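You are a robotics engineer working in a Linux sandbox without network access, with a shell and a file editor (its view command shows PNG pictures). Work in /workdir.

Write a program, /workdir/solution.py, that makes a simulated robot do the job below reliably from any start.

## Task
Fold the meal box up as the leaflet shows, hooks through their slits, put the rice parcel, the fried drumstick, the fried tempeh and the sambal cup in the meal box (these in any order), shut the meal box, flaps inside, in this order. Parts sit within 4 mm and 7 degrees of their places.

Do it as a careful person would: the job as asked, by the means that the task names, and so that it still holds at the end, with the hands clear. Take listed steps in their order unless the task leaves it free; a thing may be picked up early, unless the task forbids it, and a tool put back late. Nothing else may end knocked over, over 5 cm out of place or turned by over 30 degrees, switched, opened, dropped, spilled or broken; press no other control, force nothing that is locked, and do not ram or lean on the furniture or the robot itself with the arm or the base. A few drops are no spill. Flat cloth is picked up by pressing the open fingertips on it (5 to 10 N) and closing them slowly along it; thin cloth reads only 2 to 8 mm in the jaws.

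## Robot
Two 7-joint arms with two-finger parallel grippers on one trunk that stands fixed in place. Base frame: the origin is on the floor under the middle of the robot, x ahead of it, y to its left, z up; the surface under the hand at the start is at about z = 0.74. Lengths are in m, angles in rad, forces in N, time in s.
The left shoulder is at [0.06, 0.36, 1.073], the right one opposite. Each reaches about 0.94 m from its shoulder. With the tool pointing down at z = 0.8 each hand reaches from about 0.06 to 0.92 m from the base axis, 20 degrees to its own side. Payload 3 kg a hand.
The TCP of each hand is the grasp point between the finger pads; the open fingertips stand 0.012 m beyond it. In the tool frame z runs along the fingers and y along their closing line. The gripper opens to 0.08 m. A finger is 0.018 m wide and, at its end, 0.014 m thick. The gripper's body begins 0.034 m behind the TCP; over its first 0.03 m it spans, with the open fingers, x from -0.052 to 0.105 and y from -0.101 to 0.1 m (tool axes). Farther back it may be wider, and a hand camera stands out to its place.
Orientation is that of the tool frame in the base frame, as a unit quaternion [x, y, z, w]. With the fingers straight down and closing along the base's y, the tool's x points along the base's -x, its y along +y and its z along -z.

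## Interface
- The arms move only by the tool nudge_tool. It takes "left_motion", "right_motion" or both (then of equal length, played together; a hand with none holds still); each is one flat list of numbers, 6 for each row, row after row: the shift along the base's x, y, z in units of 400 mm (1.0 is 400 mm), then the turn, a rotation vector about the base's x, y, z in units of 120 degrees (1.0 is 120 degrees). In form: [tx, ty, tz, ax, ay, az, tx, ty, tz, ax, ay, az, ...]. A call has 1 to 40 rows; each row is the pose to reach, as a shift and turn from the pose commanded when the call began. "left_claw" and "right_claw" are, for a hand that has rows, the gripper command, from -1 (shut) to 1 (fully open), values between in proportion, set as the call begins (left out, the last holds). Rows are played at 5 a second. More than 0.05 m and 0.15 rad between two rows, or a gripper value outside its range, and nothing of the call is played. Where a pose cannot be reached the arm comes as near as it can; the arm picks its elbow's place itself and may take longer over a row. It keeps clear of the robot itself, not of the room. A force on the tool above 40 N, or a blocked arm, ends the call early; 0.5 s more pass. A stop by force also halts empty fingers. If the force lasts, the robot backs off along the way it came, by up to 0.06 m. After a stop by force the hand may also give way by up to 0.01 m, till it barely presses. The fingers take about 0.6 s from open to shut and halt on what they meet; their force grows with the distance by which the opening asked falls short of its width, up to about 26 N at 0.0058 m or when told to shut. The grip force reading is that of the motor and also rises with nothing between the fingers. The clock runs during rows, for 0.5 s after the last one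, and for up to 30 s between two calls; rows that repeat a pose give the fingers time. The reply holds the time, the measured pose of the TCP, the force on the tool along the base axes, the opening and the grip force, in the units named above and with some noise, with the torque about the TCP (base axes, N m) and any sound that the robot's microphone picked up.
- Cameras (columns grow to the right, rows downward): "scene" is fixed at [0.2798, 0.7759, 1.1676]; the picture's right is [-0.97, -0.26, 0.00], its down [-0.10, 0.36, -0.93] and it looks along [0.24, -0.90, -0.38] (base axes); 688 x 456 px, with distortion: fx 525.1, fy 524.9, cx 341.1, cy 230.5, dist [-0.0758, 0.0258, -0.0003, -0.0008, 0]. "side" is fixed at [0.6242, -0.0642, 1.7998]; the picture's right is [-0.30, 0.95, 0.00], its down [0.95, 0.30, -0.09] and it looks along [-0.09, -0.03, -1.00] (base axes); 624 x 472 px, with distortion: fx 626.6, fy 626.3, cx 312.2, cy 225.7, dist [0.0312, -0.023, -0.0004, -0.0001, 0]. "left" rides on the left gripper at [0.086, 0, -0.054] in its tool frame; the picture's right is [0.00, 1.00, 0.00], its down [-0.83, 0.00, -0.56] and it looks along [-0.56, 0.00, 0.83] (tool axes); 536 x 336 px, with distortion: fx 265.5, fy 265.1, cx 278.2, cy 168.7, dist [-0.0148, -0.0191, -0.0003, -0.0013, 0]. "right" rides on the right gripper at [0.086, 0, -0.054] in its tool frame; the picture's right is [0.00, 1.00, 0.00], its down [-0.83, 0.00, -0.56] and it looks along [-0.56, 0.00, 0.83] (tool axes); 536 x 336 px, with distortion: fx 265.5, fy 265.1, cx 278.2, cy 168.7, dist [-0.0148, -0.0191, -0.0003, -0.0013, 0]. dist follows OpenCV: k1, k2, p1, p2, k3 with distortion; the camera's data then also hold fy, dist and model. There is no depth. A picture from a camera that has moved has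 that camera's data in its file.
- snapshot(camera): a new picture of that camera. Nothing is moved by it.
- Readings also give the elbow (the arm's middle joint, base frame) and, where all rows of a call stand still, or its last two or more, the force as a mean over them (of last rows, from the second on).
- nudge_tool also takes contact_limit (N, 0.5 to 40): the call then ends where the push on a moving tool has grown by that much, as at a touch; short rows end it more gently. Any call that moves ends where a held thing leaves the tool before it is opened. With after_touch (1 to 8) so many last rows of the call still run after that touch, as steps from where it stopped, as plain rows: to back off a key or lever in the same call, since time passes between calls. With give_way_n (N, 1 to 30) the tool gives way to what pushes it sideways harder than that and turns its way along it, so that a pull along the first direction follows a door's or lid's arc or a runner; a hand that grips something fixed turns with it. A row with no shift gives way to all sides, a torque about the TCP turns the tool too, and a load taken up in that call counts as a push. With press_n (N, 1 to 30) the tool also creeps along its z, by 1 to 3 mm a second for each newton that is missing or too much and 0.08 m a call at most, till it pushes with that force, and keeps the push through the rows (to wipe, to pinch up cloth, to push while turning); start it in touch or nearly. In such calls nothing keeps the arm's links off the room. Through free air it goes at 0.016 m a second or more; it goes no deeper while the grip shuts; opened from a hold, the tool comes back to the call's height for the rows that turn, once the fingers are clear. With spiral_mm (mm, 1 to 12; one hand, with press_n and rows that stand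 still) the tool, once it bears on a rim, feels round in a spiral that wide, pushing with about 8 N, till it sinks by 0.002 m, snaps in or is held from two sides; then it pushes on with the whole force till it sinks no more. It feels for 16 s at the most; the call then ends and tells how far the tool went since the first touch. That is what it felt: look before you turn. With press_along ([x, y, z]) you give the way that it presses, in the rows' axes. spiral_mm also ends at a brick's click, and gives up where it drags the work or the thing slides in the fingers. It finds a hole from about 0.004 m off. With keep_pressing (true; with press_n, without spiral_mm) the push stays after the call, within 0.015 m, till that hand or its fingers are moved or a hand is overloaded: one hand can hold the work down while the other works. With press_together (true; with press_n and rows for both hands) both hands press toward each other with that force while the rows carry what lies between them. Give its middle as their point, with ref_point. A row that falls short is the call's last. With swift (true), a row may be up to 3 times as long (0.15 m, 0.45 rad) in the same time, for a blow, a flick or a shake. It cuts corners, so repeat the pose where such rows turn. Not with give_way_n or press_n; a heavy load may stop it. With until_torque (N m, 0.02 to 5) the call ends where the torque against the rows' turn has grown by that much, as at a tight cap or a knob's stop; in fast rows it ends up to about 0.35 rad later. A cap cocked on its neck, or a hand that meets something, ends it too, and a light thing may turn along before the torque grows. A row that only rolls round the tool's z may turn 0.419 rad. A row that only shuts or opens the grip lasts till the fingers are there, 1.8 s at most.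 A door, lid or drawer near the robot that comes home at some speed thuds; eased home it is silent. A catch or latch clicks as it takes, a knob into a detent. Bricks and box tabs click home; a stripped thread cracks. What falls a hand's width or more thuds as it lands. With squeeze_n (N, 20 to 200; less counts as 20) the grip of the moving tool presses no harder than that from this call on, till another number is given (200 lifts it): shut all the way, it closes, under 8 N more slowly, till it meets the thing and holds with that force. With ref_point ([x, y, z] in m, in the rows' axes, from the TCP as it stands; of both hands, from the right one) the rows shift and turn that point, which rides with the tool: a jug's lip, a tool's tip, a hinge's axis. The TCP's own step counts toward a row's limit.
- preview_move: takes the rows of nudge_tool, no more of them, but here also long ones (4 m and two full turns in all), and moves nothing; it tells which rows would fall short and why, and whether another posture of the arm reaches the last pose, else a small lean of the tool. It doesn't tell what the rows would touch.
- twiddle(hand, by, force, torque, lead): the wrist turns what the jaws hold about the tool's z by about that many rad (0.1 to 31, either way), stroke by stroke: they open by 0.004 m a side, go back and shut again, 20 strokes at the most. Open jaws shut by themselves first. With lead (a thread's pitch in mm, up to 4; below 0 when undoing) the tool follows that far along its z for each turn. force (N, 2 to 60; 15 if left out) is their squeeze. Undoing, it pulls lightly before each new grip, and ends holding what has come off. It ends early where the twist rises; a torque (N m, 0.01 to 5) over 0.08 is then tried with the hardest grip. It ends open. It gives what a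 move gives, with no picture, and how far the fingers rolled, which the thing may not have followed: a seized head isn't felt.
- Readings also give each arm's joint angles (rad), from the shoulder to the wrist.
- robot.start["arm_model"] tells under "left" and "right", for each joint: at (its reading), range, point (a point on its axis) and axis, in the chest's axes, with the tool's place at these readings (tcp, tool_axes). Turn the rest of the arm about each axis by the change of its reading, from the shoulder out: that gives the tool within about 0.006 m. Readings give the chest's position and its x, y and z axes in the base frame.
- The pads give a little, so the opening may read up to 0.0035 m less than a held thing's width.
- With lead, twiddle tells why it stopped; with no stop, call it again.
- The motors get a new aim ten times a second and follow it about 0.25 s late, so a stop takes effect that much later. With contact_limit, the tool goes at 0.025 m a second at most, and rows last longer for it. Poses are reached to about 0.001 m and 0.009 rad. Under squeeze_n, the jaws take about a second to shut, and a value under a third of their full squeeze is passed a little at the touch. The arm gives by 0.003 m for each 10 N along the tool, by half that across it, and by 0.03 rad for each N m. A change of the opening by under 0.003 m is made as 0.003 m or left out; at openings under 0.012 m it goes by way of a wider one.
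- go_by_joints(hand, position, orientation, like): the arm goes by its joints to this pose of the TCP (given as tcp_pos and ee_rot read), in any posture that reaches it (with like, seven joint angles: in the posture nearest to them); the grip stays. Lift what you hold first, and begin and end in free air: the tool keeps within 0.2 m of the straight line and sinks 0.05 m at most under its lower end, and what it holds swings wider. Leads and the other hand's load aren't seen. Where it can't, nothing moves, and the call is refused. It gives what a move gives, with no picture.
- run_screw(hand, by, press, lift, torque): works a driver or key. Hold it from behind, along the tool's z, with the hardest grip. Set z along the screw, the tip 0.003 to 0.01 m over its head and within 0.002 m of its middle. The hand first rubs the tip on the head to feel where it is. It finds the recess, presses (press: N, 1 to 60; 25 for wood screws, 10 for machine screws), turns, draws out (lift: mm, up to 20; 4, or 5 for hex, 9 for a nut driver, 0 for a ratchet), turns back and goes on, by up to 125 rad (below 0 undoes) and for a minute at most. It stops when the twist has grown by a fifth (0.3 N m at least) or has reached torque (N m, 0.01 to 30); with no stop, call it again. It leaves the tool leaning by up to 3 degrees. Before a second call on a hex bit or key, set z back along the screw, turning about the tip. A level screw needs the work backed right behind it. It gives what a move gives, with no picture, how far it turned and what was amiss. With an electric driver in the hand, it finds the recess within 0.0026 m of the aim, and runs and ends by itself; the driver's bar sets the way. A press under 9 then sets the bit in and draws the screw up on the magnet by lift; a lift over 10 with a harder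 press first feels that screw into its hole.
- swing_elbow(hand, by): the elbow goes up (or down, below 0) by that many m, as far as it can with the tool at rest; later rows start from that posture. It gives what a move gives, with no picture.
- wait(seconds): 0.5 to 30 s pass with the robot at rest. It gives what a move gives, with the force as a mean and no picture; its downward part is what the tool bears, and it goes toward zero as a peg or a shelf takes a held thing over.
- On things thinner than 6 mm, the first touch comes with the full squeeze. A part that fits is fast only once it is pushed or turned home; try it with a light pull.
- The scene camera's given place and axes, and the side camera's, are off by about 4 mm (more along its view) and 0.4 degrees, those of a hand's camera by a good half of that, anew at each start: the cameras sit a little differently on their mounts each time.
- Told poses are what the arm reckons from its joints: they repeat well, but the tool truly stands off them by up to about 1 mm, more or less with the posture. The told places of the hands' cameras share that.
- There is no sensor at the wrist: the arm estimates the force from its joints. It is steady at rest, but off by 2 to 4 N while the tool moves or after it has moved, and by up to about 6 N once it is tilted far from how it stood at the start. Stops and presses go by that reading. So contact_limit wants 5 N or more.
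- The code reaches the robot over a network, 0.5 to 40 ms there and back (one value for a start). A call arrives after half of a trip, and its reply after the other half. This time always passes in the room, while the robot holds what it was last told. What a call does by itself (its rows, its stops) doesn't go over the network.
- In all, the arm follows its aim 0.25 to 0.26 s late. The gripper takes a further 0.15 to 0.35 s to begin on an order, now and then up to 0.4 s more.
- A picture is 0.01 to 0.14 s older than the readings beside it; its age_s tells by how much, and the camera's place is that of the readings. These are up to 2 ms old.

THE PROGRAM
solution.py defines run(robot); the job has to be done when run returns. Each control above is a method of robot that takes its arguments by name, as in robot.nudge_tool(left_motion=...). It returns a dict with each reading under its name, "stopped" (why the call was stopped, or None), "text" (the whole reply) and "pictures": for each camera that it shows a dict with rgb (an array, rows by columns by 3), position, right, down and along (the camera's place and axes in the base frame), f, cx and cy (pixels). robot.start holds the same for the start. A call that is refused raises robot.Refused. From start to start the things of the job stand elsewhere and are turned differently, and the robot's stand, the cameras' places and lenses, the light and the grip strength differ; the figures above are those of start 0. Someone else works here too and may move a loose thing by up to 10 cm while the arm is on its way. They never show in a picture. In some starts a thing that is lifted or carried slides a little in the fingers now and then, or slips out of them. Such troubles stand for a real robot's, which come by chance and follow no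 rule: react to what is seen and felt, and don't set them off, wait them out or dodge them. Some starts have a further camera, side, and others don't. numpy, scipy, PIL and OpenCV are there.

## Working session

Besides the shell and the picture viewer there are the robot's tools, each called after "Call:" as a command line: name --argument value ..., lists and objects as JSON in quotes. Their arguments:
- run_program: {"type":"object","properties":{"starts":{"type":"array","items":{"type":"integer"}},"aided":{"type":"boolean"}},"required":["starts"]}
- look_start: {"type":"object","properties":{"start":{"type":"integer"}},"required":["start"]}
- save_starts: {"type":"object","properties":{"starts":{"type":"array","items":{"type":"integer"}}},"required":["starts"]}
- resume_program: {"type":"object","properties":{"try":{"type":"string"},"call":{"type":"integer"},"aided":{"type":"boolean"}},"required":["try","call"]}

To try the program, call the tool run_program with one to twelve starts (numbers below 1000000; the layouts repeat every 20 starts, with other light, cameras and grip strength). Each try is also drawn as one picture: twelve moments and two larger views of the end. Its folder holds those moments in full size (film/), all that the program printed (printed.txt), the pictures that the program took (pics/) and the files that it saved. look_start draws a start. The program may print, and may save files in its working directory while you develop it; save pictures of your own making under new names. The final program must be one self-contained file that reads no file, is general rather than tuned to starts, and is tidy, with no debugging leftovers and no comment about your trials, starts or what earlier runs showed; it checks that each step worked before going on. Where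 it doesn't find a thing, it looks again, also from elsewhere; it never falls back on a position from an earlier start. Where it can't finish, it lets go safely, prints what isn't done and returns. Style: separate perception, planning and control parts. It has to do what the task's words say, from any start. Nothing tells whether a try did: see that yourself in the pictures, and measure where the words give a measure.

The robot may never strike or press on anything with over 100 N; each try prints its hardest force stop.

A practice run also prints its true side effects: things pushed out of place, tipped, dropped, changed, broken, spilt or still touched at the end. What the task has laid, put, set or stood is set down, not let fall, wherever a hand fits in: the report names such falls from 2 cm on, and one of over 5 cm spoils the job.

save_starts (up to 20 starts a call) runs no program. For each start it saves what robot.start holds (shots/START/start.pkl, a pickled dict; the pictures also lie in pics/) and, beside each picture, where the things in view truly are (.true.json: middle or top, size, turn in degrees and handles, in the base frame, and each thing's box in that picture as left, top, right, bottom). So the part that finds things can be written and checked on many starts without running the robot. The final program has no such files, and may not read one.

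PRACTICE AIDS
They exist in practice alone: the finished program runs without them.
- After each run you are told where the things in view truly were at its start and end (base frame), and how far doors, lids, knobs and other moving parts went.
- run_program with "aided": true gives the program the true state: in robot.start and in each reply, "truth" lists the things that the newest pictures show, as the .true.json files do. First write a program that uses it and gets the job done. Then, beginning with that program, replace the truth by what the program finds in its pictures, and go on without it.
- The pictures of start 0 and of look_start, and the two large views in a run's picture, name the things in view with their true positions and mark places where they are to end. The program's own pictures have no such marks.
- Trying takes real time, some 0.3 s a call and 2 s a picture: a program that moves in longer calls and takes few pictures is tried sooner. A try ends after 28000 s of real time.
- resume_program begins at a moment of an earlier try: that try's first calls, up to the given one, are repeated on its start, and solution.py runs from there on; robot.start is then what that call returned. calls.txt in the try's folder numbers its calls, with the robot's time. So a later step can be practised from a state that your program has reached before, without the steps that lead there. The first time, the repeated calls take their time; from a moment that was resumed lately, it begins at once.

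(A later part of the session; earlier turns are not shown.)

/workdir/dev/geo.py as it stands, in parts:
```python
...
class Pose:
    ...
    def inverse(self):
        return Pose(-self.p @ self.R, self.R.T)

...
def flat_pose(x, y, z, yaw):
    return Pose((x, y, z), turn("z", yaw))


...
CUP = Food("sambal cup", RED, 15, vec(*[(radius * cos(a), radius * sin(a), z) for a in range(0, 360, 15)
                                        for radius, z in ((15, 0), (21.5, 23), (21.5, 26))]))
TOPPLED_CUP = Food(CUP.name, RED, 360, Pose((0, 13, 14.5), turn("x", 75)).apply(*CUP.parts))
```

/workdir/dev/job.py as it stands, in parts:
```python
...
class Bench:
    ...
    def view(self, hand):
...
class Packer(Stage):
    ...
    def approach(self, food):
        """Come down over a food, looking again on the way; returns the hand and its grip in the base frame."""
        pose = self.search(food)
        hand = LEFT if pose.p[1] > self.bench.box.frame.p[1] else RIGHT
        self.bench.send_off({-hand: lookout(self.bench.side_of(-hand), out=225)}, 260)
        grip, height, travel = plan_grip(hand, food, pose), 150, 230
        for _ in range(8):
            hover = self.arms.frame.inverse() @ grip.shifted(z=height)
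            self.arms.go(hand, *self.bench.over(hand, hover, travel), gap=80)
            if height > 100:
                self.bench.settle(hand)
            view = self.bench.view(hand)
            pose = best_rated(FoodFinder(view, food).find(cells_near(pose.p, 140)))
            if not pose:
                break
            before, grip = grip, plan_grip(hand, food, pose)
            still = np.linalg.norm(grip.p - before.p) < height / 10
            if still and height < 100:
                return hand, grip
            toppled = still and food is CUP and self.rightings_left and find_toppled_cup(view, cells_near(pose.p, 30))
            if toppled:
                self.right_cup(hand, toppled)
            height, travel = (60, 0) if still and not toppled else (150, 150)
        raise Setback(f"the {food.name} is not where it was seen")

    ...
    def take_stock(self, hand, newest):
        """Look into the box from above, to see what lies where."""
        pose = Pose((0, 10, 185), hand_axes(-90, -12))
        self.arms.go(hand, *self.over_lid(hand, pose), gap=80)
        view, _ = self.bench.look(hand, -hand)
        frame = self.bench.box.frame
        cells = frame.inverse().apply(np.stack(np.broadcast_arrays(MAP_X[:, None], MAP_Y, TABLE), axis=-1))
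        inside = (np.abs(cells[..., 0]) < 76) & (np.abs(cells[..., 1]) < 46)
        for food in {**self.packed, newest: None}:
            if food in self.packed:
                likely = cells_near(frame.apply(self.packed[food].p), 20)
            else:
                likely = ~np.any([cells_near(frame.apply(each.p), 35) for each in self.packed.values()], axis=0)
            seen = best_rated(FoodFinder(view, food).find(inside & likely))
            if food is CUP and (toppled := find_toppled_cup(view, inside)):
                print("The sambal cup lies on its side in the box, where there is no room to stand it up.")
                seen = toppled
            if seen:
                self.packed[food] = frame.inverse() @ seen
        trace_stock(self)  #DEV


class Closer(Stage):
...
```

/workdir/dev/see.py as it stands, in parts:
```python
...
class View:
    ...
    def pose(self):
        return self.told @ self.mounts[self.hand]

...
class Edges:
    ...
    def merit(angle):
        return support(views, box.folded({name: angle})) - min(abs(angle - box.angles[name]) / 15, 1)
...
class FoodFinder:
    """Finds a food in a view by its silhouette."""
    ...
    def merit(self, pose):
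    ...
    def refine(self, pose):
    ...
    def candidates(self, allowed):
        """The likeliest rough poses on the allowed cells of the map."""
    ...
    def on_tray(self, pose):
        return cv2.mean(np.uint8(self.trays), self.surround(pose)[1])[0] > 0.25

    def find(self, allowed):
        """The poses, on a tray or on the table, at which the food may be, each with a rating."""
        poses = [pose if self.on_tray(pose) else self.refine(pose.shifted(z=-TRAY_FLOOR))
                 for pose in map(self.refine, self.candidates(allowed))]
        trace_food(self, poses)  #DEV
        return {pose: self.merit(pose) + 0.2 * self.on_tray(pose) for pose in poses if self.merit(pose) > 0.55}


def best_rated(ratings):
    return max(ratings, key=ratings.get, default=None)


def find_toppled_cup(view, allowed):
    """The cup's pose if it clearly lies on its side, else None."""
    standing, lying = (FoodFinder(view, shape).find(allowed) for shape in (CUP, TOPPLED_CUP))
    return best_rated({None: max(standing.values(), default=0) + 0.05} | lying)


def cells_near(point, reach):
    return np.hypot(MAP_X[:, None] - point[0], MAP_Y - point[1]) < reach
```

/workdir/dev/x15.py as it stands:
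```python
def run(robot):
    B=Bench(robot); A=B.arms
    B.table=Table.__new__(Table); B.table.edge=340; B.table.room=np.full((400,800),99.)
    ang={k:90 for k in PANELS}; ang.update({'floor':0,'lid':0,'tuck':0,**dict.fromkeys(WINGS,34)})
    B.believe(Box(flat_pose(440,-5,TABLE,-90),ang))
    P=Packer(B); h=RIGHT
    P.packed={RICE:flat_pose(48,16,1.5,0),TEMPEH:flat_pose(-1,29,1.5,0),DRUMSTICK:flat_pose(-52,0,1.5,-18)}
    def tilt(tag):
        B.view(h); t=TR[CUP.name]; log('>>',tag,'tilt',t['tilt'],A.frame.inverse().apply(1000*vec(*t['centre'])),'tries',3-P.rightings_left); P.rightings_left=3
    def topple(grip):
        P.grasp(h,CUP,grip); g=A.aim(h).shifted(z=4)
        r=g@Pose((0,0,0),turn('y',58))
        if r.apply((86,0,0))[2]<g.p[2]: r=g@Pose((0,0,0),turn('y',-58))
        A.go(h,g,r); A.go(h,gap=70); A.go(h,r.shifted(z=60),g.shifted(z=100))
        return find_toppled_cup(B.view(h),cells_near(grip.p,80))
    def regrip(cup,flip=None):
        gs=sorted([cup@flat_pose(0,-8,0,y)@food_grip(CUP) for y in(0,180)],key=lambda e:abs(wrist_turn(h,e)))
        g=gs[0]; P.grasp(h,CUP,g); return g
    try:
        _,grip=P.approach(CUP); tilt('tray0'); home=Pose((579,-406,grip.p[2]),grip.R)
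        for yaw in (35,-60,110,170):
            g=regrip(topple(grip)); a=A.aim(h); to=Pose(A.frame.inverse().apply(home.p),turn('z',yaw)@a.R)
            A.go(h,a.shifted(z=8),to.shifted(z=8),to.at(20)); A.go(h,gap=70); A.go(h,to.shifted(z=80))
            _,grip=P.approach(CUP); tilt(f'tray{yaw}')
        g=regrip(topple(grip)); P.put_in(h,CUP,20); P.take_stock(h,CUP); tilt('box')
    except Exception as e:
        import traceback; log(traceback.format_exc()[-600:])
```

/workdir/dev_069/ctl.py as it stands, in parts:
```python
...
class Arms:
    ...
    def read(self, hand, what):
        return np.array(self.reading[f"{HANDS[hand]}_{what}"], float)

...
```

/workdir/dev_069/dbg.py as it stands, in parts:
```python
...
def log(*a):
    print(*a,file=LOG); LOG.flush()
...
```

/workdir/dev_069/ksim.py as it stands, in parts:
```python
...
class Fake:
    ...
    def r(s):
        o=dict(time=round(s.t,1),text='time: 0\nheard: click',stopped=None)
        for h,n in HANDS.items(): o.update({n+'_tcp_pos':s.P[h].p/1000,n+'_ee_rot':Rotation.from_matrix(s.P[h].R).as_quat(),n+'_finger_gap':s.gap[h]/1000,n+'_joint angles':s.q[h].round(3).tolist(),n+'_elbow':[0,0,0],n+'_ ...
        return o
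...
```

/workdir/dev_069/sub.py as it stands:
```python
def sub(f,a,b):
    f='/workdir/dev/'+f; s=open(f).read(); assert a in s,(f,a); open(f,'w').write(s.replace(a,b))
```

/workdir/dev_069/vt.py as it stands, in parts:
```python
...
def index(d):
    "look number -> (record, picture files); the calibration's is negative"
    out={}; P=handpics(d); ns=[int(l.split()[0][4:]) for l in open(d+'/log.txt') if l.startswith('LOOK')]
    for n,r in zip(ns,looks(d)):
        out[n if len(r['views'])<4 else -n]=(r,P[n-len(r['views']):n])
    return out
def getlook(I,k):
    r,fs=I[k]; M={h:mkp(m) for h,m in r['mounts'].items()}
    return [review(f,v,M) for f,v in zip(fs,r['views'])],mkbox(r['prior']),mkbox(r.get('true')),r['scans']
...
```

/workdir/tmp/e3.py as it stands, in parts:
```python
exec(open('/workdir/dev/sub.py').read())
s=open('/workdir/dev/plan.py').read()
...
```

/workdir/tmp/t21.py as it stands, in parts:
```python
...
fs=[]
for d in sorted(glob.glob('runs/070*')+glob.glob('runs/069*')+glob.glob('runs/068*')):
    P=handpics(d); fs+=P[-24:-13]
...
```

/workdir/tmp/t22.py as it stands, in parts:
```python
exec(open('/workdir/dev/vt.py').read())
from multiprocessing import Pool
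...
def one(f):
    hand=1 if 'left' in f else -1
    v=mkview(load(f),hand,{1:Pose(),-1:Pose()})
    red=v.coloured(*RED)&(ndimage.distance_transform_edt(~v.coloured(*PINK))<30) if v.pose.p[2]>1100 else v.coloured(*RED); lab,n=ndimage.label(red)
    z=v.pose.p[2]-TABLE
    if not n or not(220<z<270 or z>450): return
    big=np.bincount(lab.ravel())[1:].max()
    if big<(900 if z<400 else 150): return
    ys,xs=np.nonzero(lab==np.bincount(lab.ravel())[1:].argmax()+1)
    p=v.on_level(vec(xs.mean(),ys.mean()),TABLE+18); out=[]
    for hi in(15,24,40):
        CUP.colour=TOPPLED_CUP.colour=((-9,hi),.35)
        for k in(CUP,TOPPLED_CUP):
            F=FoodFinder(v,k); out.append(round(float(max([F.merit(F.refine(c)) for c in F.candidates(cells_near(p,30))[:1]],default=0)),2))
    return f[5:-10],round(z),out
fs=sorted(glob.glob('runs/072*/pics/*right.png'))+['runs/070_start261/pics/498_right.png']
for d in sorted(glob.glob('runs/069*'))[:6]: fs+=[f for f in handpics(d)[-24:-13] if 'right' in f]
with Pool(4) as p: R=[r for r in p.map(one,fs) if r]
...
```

```bash
cd /workdir && python3 - <<'EOF'
exec(open('dev/sub.py').read())
s=open('dev/see.py').read()
a=s.index('def find_toppled_cup'); b=s.index('def cells_near')
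s=s[:a]+'''def find_toppled_cup(view, pose):
    """For a cup that was found at pose: how it lies if it is clearly on its side, else None."""
    finder = FoodFinder(view, TOPPLED_CUP)
    best = max((finder.refine(pose @ flat_pose(0, 0, 0, yaw)) for yaw in range(0, 360, 45)), key=finder.merit)
    return best if finder.merit(best) > FoodFinder(view, CUP).merit(pose) + 0.05 else None


'''+s[b:]
open('dev/see.py','w').write(s)
sub('see.py','''        return {pose: self.merit(pose) + 0.2 * self.on_tray(pose) for pose in poses if self.merit(pose) > 0.55}
''','''        ratings = {pose: self.merit(pose) + 0.2 * self.on_tray(pose) for pose in poses if self.merit(pose) > 0.55}
        return FoodFinder(self.view, TOPPLED_CUP).find(allowed) if self.food is CUP and not ratings else ratings
''')
sub('job.py','find_toppled_cup(view, cells_near(pose.p, 30))','find_toppled_cup(view, pose)')
sub('job.py','''            if food is CUP and (toppled := find_toppled_cup(view, inside)):
                print("The sambal cup lies on its side in the box, where there is no room to stand it up.")
                seen = toppled
            if seen:
                self.packed[food] = frame.inverse() @ seen
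''','''            if seen:
                self.packed[food] = frame.inverse() @ seen
            if seen and food is CUP and find_toppled_cup(view, seen):
                print("The sambal cup lies on its side in the box, where there is no room to stand it up.")
''')
sub('x15.py','return find_toppled_cup(B.view(h),cells_near(grip.p,80))','v=B.view(h); return find_toppled_cup(v,best_rated(FoodFinder(v,CUP).find(cells_near(grip.p,80))))')
sub('x15.py','(35,-60,110,170)','(170,)')
s=open('tmp/t22.py').read()
a=s.index("    for hi in"); b=s.index("    return f[5")
s=s[:a]+'''    q=best_rated(FoodFinder(v,CUP).find(cells_near(p,30))); F=FoodFinder(v,TOPPLED_CUP); t=time.time(); r=find_toppled_cup(v,q); t=time.time()-t
    b=max((F.refine(q @ flat_pose(0, 0, 0, yaw)) for yaw in range(0, 360, 45)), key=F.merit)
    out=[round(float(F.merit(b)-FoodFinder(v,CUP).merit(q)),2),r and round(r.yaw)]
'''+s[b:]
s=s.replace(" or z>450","").replace("[:6]","").replace("*r[2])","*r[2],end=' | ')")
open('tmp/t22.py','w').write(s)
EOF
time python3 tmp/t22.py; grep -n "Finder" dev/fake.py dev/ksim.py | cut -c1-220
```

```text
261 484 232 0.27 69 | 261 495 232 0.27 68 | 261 508 232 -0.09 None | 261 537 232 0.24 126 | 261 550 232 -0.08 None | 261 580 232 0.2 24 | 261 593 232 -0.1 None | 261 623 232 0.17 -153 | 261 635 232 -0.1 None | 261 666 232 0.11 -93 | 221 460 232 -0.16 None | 225 487 232 -0.14 None | 225 493 232 -0.13 None | 226 515 232 -0.11 None | 229 454 232 -0.14 None | 230 461 232 -0.14 None | 231 537 231 -0.16 None | 234 493 232 -0.12 None | 235 495 232 -0.1 None | 236 468 232 -0.16 None | 237 465 232 -0.18 None | 238 488 231 -0.17 None | 255 519 232 -0.15 None | 261 498 257 0.26 54 | 221 476 256 -0.18 None | 225 509 256 -0.21 None | 226 531 256 -0.24 None | 229 471 257 -0.2 None |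 230 477 256 -0.15 None | 231 554 256 -0.2 None | 234 510 257 -0.18 None | 235 512 256 -0.21 None | 236 484 256 -0.19 None | 237 481 256 -0.18 None | 238 505 256 -0.18 None | 255 535 257 -0.2 None | dev/fake.py:29:    FF=S.FoodFinder; FF.find=lambda s,allowed,_f=FF.find: (_f(s,allowed),{S.true_food(s.food):1} if allowed.sum()>9000 else {})[1]; S.Packer.holds=lambda *a:True; S.Arms.pinch=lambda s,h:s.go(h,gap=0)
dev/ksim.py:60:    class Finder:
dev/ksim.py:63:    S.FoodFinder=Finder; where={}
real	0m18.332s
user	0m34.638s
sys	0m0.544s
```

```bash
cd /workdir && sed -i 's/merit(pose) + 0.05 else None/merit(pose) + 0.02 else None/' dev/see.py && sed -i 's/    S.FoodFinder=Finder; where={}/    S.FoodFinder=Finder; S.find_toppled_cup=lambda *a:None; where={}/' dev/ksim.py && cat > tmp/t23.py <<'EOF'
exec(open('/workdir/dev/vt.py').read())
for d in sorted(glob.glob('runs/069*')+glob.glob('runs/068*')):
    I=index(d); L=open(d+'/log.txt').read(); L=L[:L.index('== 20 ')]
    k=int([l for l in L.split('\n') if l.startswith('LOOK')][-1].split()[0][4:]); V,B,T,S=getlook(I,k); o=[]
    for s in(CUP,TOPPLED_CUP):
        F=FoodFinder(V[0],s); o.append(round(float(max([F.merit(F.refine(c)) for c in F.candidates(cells_near(B.frame.p,90))],default=0)),2))
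    print(o,end=' ')
EOF
python3 tmp/t23.py; python3 dev/mk.py && python3 dev/fake.py 10 | tail -2; python3 dev/mk.py x15.py
```

```text
[0.0, 0.0] [0.0, 0.0] [0.0, 0.0] [0.0, 0.0] [0.0, 0.0] [0.0, 0.0] [0.0, 0.0] [0.0, 0.0] [0.0, 0.0] [0.0, 0.0] [0.0, 0.0] [0.0, 0.0] [0.0, 0.0] [0.0, 0.0] [0.0, 0.0] [0.0, 0.0] [0.0, 0.0] [0.0, 0.0] [0.0, 0.0] [0.0, 0.0] [0.0, 0.0] [0.0, 0.0] [0.0, 0.0] [0.0, 0.0] The meal box is folded, filled and shut.
calls 297 pics 106 time 672.5
```

Call:
resume_program --try "070_start261" --call 435 --aided true

```text
start 261: the program ran to its end; ended at 878 s after 91 calls; force stops 0; side effects: none; picture: runs/073_start261/film.png
truly, at the start (base frame, m): meal box middle [0.61, -0.162, 0.741], turned 81.0 degrees; rice parcel middle [0.618, -0.412, 0.76], turned -103.0 degrees; meal box inside top [0.61, -0.162, 0.741], turned 81.0 degrees; fried drumstick middle [0.562, 0.283, 0.759], turned -87.0 degrees; fried tempeh middle [0.471, 0.272, 0.753], turned -101.0 degrees; sambal cup middle [0.525, -0.398, 0.757], turned -99.0 degrees; yellow tray middle [0.536, 0.271, 0.746], turned -95.0 degrees; meal box left lid wing middle [0.424, -0.229, 0.741], turned to 0.0 degrees (shut 90.0, open 0.0); meal box back left hook middle [0.513, -0.283, 0.741], turned to 0.0 degrees (shut 90.0, open 0.0); meal box back left corner tab middle [0.508, -0.256, 0.741], turned to 0.0 degrees (shut 90.0, open 0.0); meal box back right hook middle [0.557, -0.017, 0.741], turned to 0.0 degrees (shut 90.0, open 0.0); meal box back right corner tab middle [0.543, -0.041, 0.741], turned to 0.0 degrees (shut 90.0, open 0.0); meal box left wall middle [0.591, -0.278, 0.741], turned to 0.0 degrees (shut 90.0, open 0.0); pink tray middle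 [0.579, -0.406, 0.746], turned -99.0 degrees; meal box lid middle [0.439, -0.134, 0.741], turned to -0.0 degrees (shut 90.0, open 0.0); meal box right lid wing middle [0.455, -0.04, 0.741], turned to 0.0 degrees (shut 90.0, open 0.0)
truly, at the end (base frame, m): meal box middle [0.443, -0.004, 0.741], turned -90.0 degrees; rice parcel middle [0.461, -0.052, 0.757], turned -88.0 degrees; meal box inside top [0.443, -0.004, 0.741], turned -90.0 degrees; fried drumstick middle [0.452, 0.047, 0.756], turned 74.0 degrees; fried tempeh middle [0.472, -0.003, 0.75], turned 1.0 degrees; sambal cup middle [0.406, -0.008, 0.76], turned 67.0 degrees; meal box tuck flap middle [0.504, -0.004, 0.926], turned to -0.0 degrees (shut 90.0, open 0.0); meal box lid middle [0.503, -0.004, 0.856], turned to -1.4 degrees (shut 90.0, open 0.0); meal box right lid wing middle [0.496, -0.098, 0.855], turned to 35.0 degrees (shut 90.0, open 0.0); meal box left lid wing middle [0.497, 0.09, 0.855], turned to 35.3 degrees (shut 90.0, open 0.0); meal box back wall middle [0.502, -0.004, 0.769], turned to 90.3 degrees (shut 90.0, open 0.0); meal box front wall middle [0.385, -0.003, 0.769], turned to 90.1 degrees (shut 90.0, open 0.0); meal box right wall middle [0.443, -0.092, 0.77], turned to 89.6 degrees (shut 90.0, open 0.0); meal box left wall middle [0.444, 0.085, 0.77], turned to 89.9 degrees (shut 90.0, open 0.0); meal box back right corner tab middle [0.482, -0.094, 0.768], turned to 89.7 degrees (shut 90.0, open 0.0); meal box back left corner tab middle [0.483, 0.086, 0.768], turned to 89.8 degrees (shut 90.0, open 0.0)
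truly, parts that move: meal box left lid wing turns from 90 (shut) to 0 (open) degrees: 0 at the start, 0 to 35.3 on the way, 35.3 at the end; meal box back left hook turns from 90 (shut) to 0 (open) degrees: 0 at the start, 0 to 87.7 on the way, 87.7 at the end; meal box back left corner tab turns from 90 (shut) to 0 (open) degrees: 0 at the start, 0 to 89.8 on the way, 89.8 at the end; meal box back right hook turns from 90 (shut) to 0 (open) degrees: 0 at the start, 0 to 0 on the way, 0 at the end; meal box back right corner tab turns from 90 (shut) to 0 (open) degrees: 0 at the start, 0 to 89.7 on the way, 89.7 at the end; meal box left wall turns from 90 (shut) to 0 (open) degrees: 0 at the start, 0 to 89.9 on the way, 89.9 at the end; meal box lid turns from 90 (shut) to 0 (open) degrees: -0 at the start, -1.5 to -0 on the way, -1.4 at the end; meal box right lid wing turns from 90 (shut) to 0 (open) degrees: 0 at the start, 0 to 35 on the way, 35 at the end
```

```bash
cd /workdir && grep -v "food\|^LOOK\|grasp\|!!" runs/073_start261/log.txt | cut -c1-100
```

```text
TOPPLED [ 536.3 -374.5  744. ] 70
rolled [-0.2  0.6  1.1] 760.8 r[0. 0. 0.] F[-1.  0.  4.] | [-1. -2.  1.] 1 t0 BLT=89.8 BRT=89.7 FLT=
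>> tray0 tilt 0 [366.9  99.   17. ] tries 1
TOPPLED [ 589.5 -405.8  744. ] -81
rolled [-0.5 -0.   0.1] 829.8 r[-0.5 -0.   0.1] F[ 0. -1.  4.] | [-1. -1.  1.] 1 t0 BW=90.3
>> tray170 tilt 0 [403.3 137.5  17. ] tries 1
spot [  6. -31.  26.] -10 held err[  0.9 -10.1  14.4] 0
down 0.5 gap 42.0 867.9 r[-0.5  0.   0.5] F[ 2. -0.  2.] | [-1. -3.  1.] -0 t0 FRT=89.9 FW=90.1 RW=8
  stock parcel [48. 16.] 0 err[ 1.  -2.8  0.5] -2 t0; tempeh [-1. 29.] 0 err[-1.2  0.5  0.5] -1 t0; 
>> box tilt 75 [  3.3 -36.5  20. ] tries 0
```

```bash
cd /workdir && tail -8 runs/073_start261/log.txt | cut -c1-260; cat runs/073_start261/printed.txt; python3 - <<'EOF'
from PIL import Image
import glob
f=sorted(glob.glob('runs/073_start261/pics/*right.png'))[-2]
Image.open(f).crop((130,40,430,230)).resize((750,475),Image.BICUBIC).save('tmp/a.png')
EOF
```

```text
LOOK17 873.6 rl [442.5  -5. ] -90.4 a0.52 err[ 1.  -0.5] -0.4 
  food17 parcel
  food17 tempeh
  food17 mstick
  food17 al cup
  food17 al cup
  stock parcel [48. 16.] 0 err[ 1.  -2.8  0.5] -2 t0; tempeh [-1. 29.] 0 err[-1.2  0.5  0.5] -1 t0; mstick [-52.   0.] -18 err[ 2.5 -8.8  0.5] -2 t0; al cup [  6. -31.] -10 err[-0.4 -6.1 14. ] -2 t75;
>> box tilt 75 [  3.3 -36.5  20. ] tries 0
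```

View /workdir/tmp/a.png

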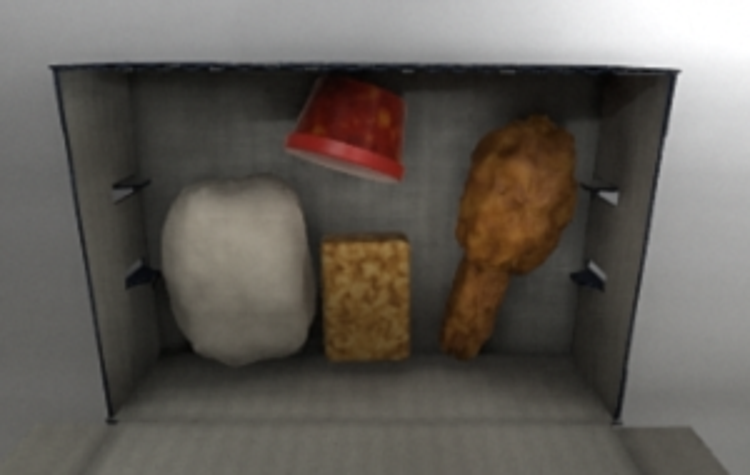

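```bash
cd /workdir; ls runs | tail -30
```

```text
068_start213
068_start215
068_start219
069_start221
069_start225
069_start226
069_start229
069_start230
069_start231
069_start234
069_start235
069_start236
069_start237
069_start238
069_start255
070_start260
070_start261
070_start262
070_start263
070_start264
070_start265
070_start266
070_start267
070_start268
070_start269
070_start270
070_start271
071_start261
072_start261
073_start261
```

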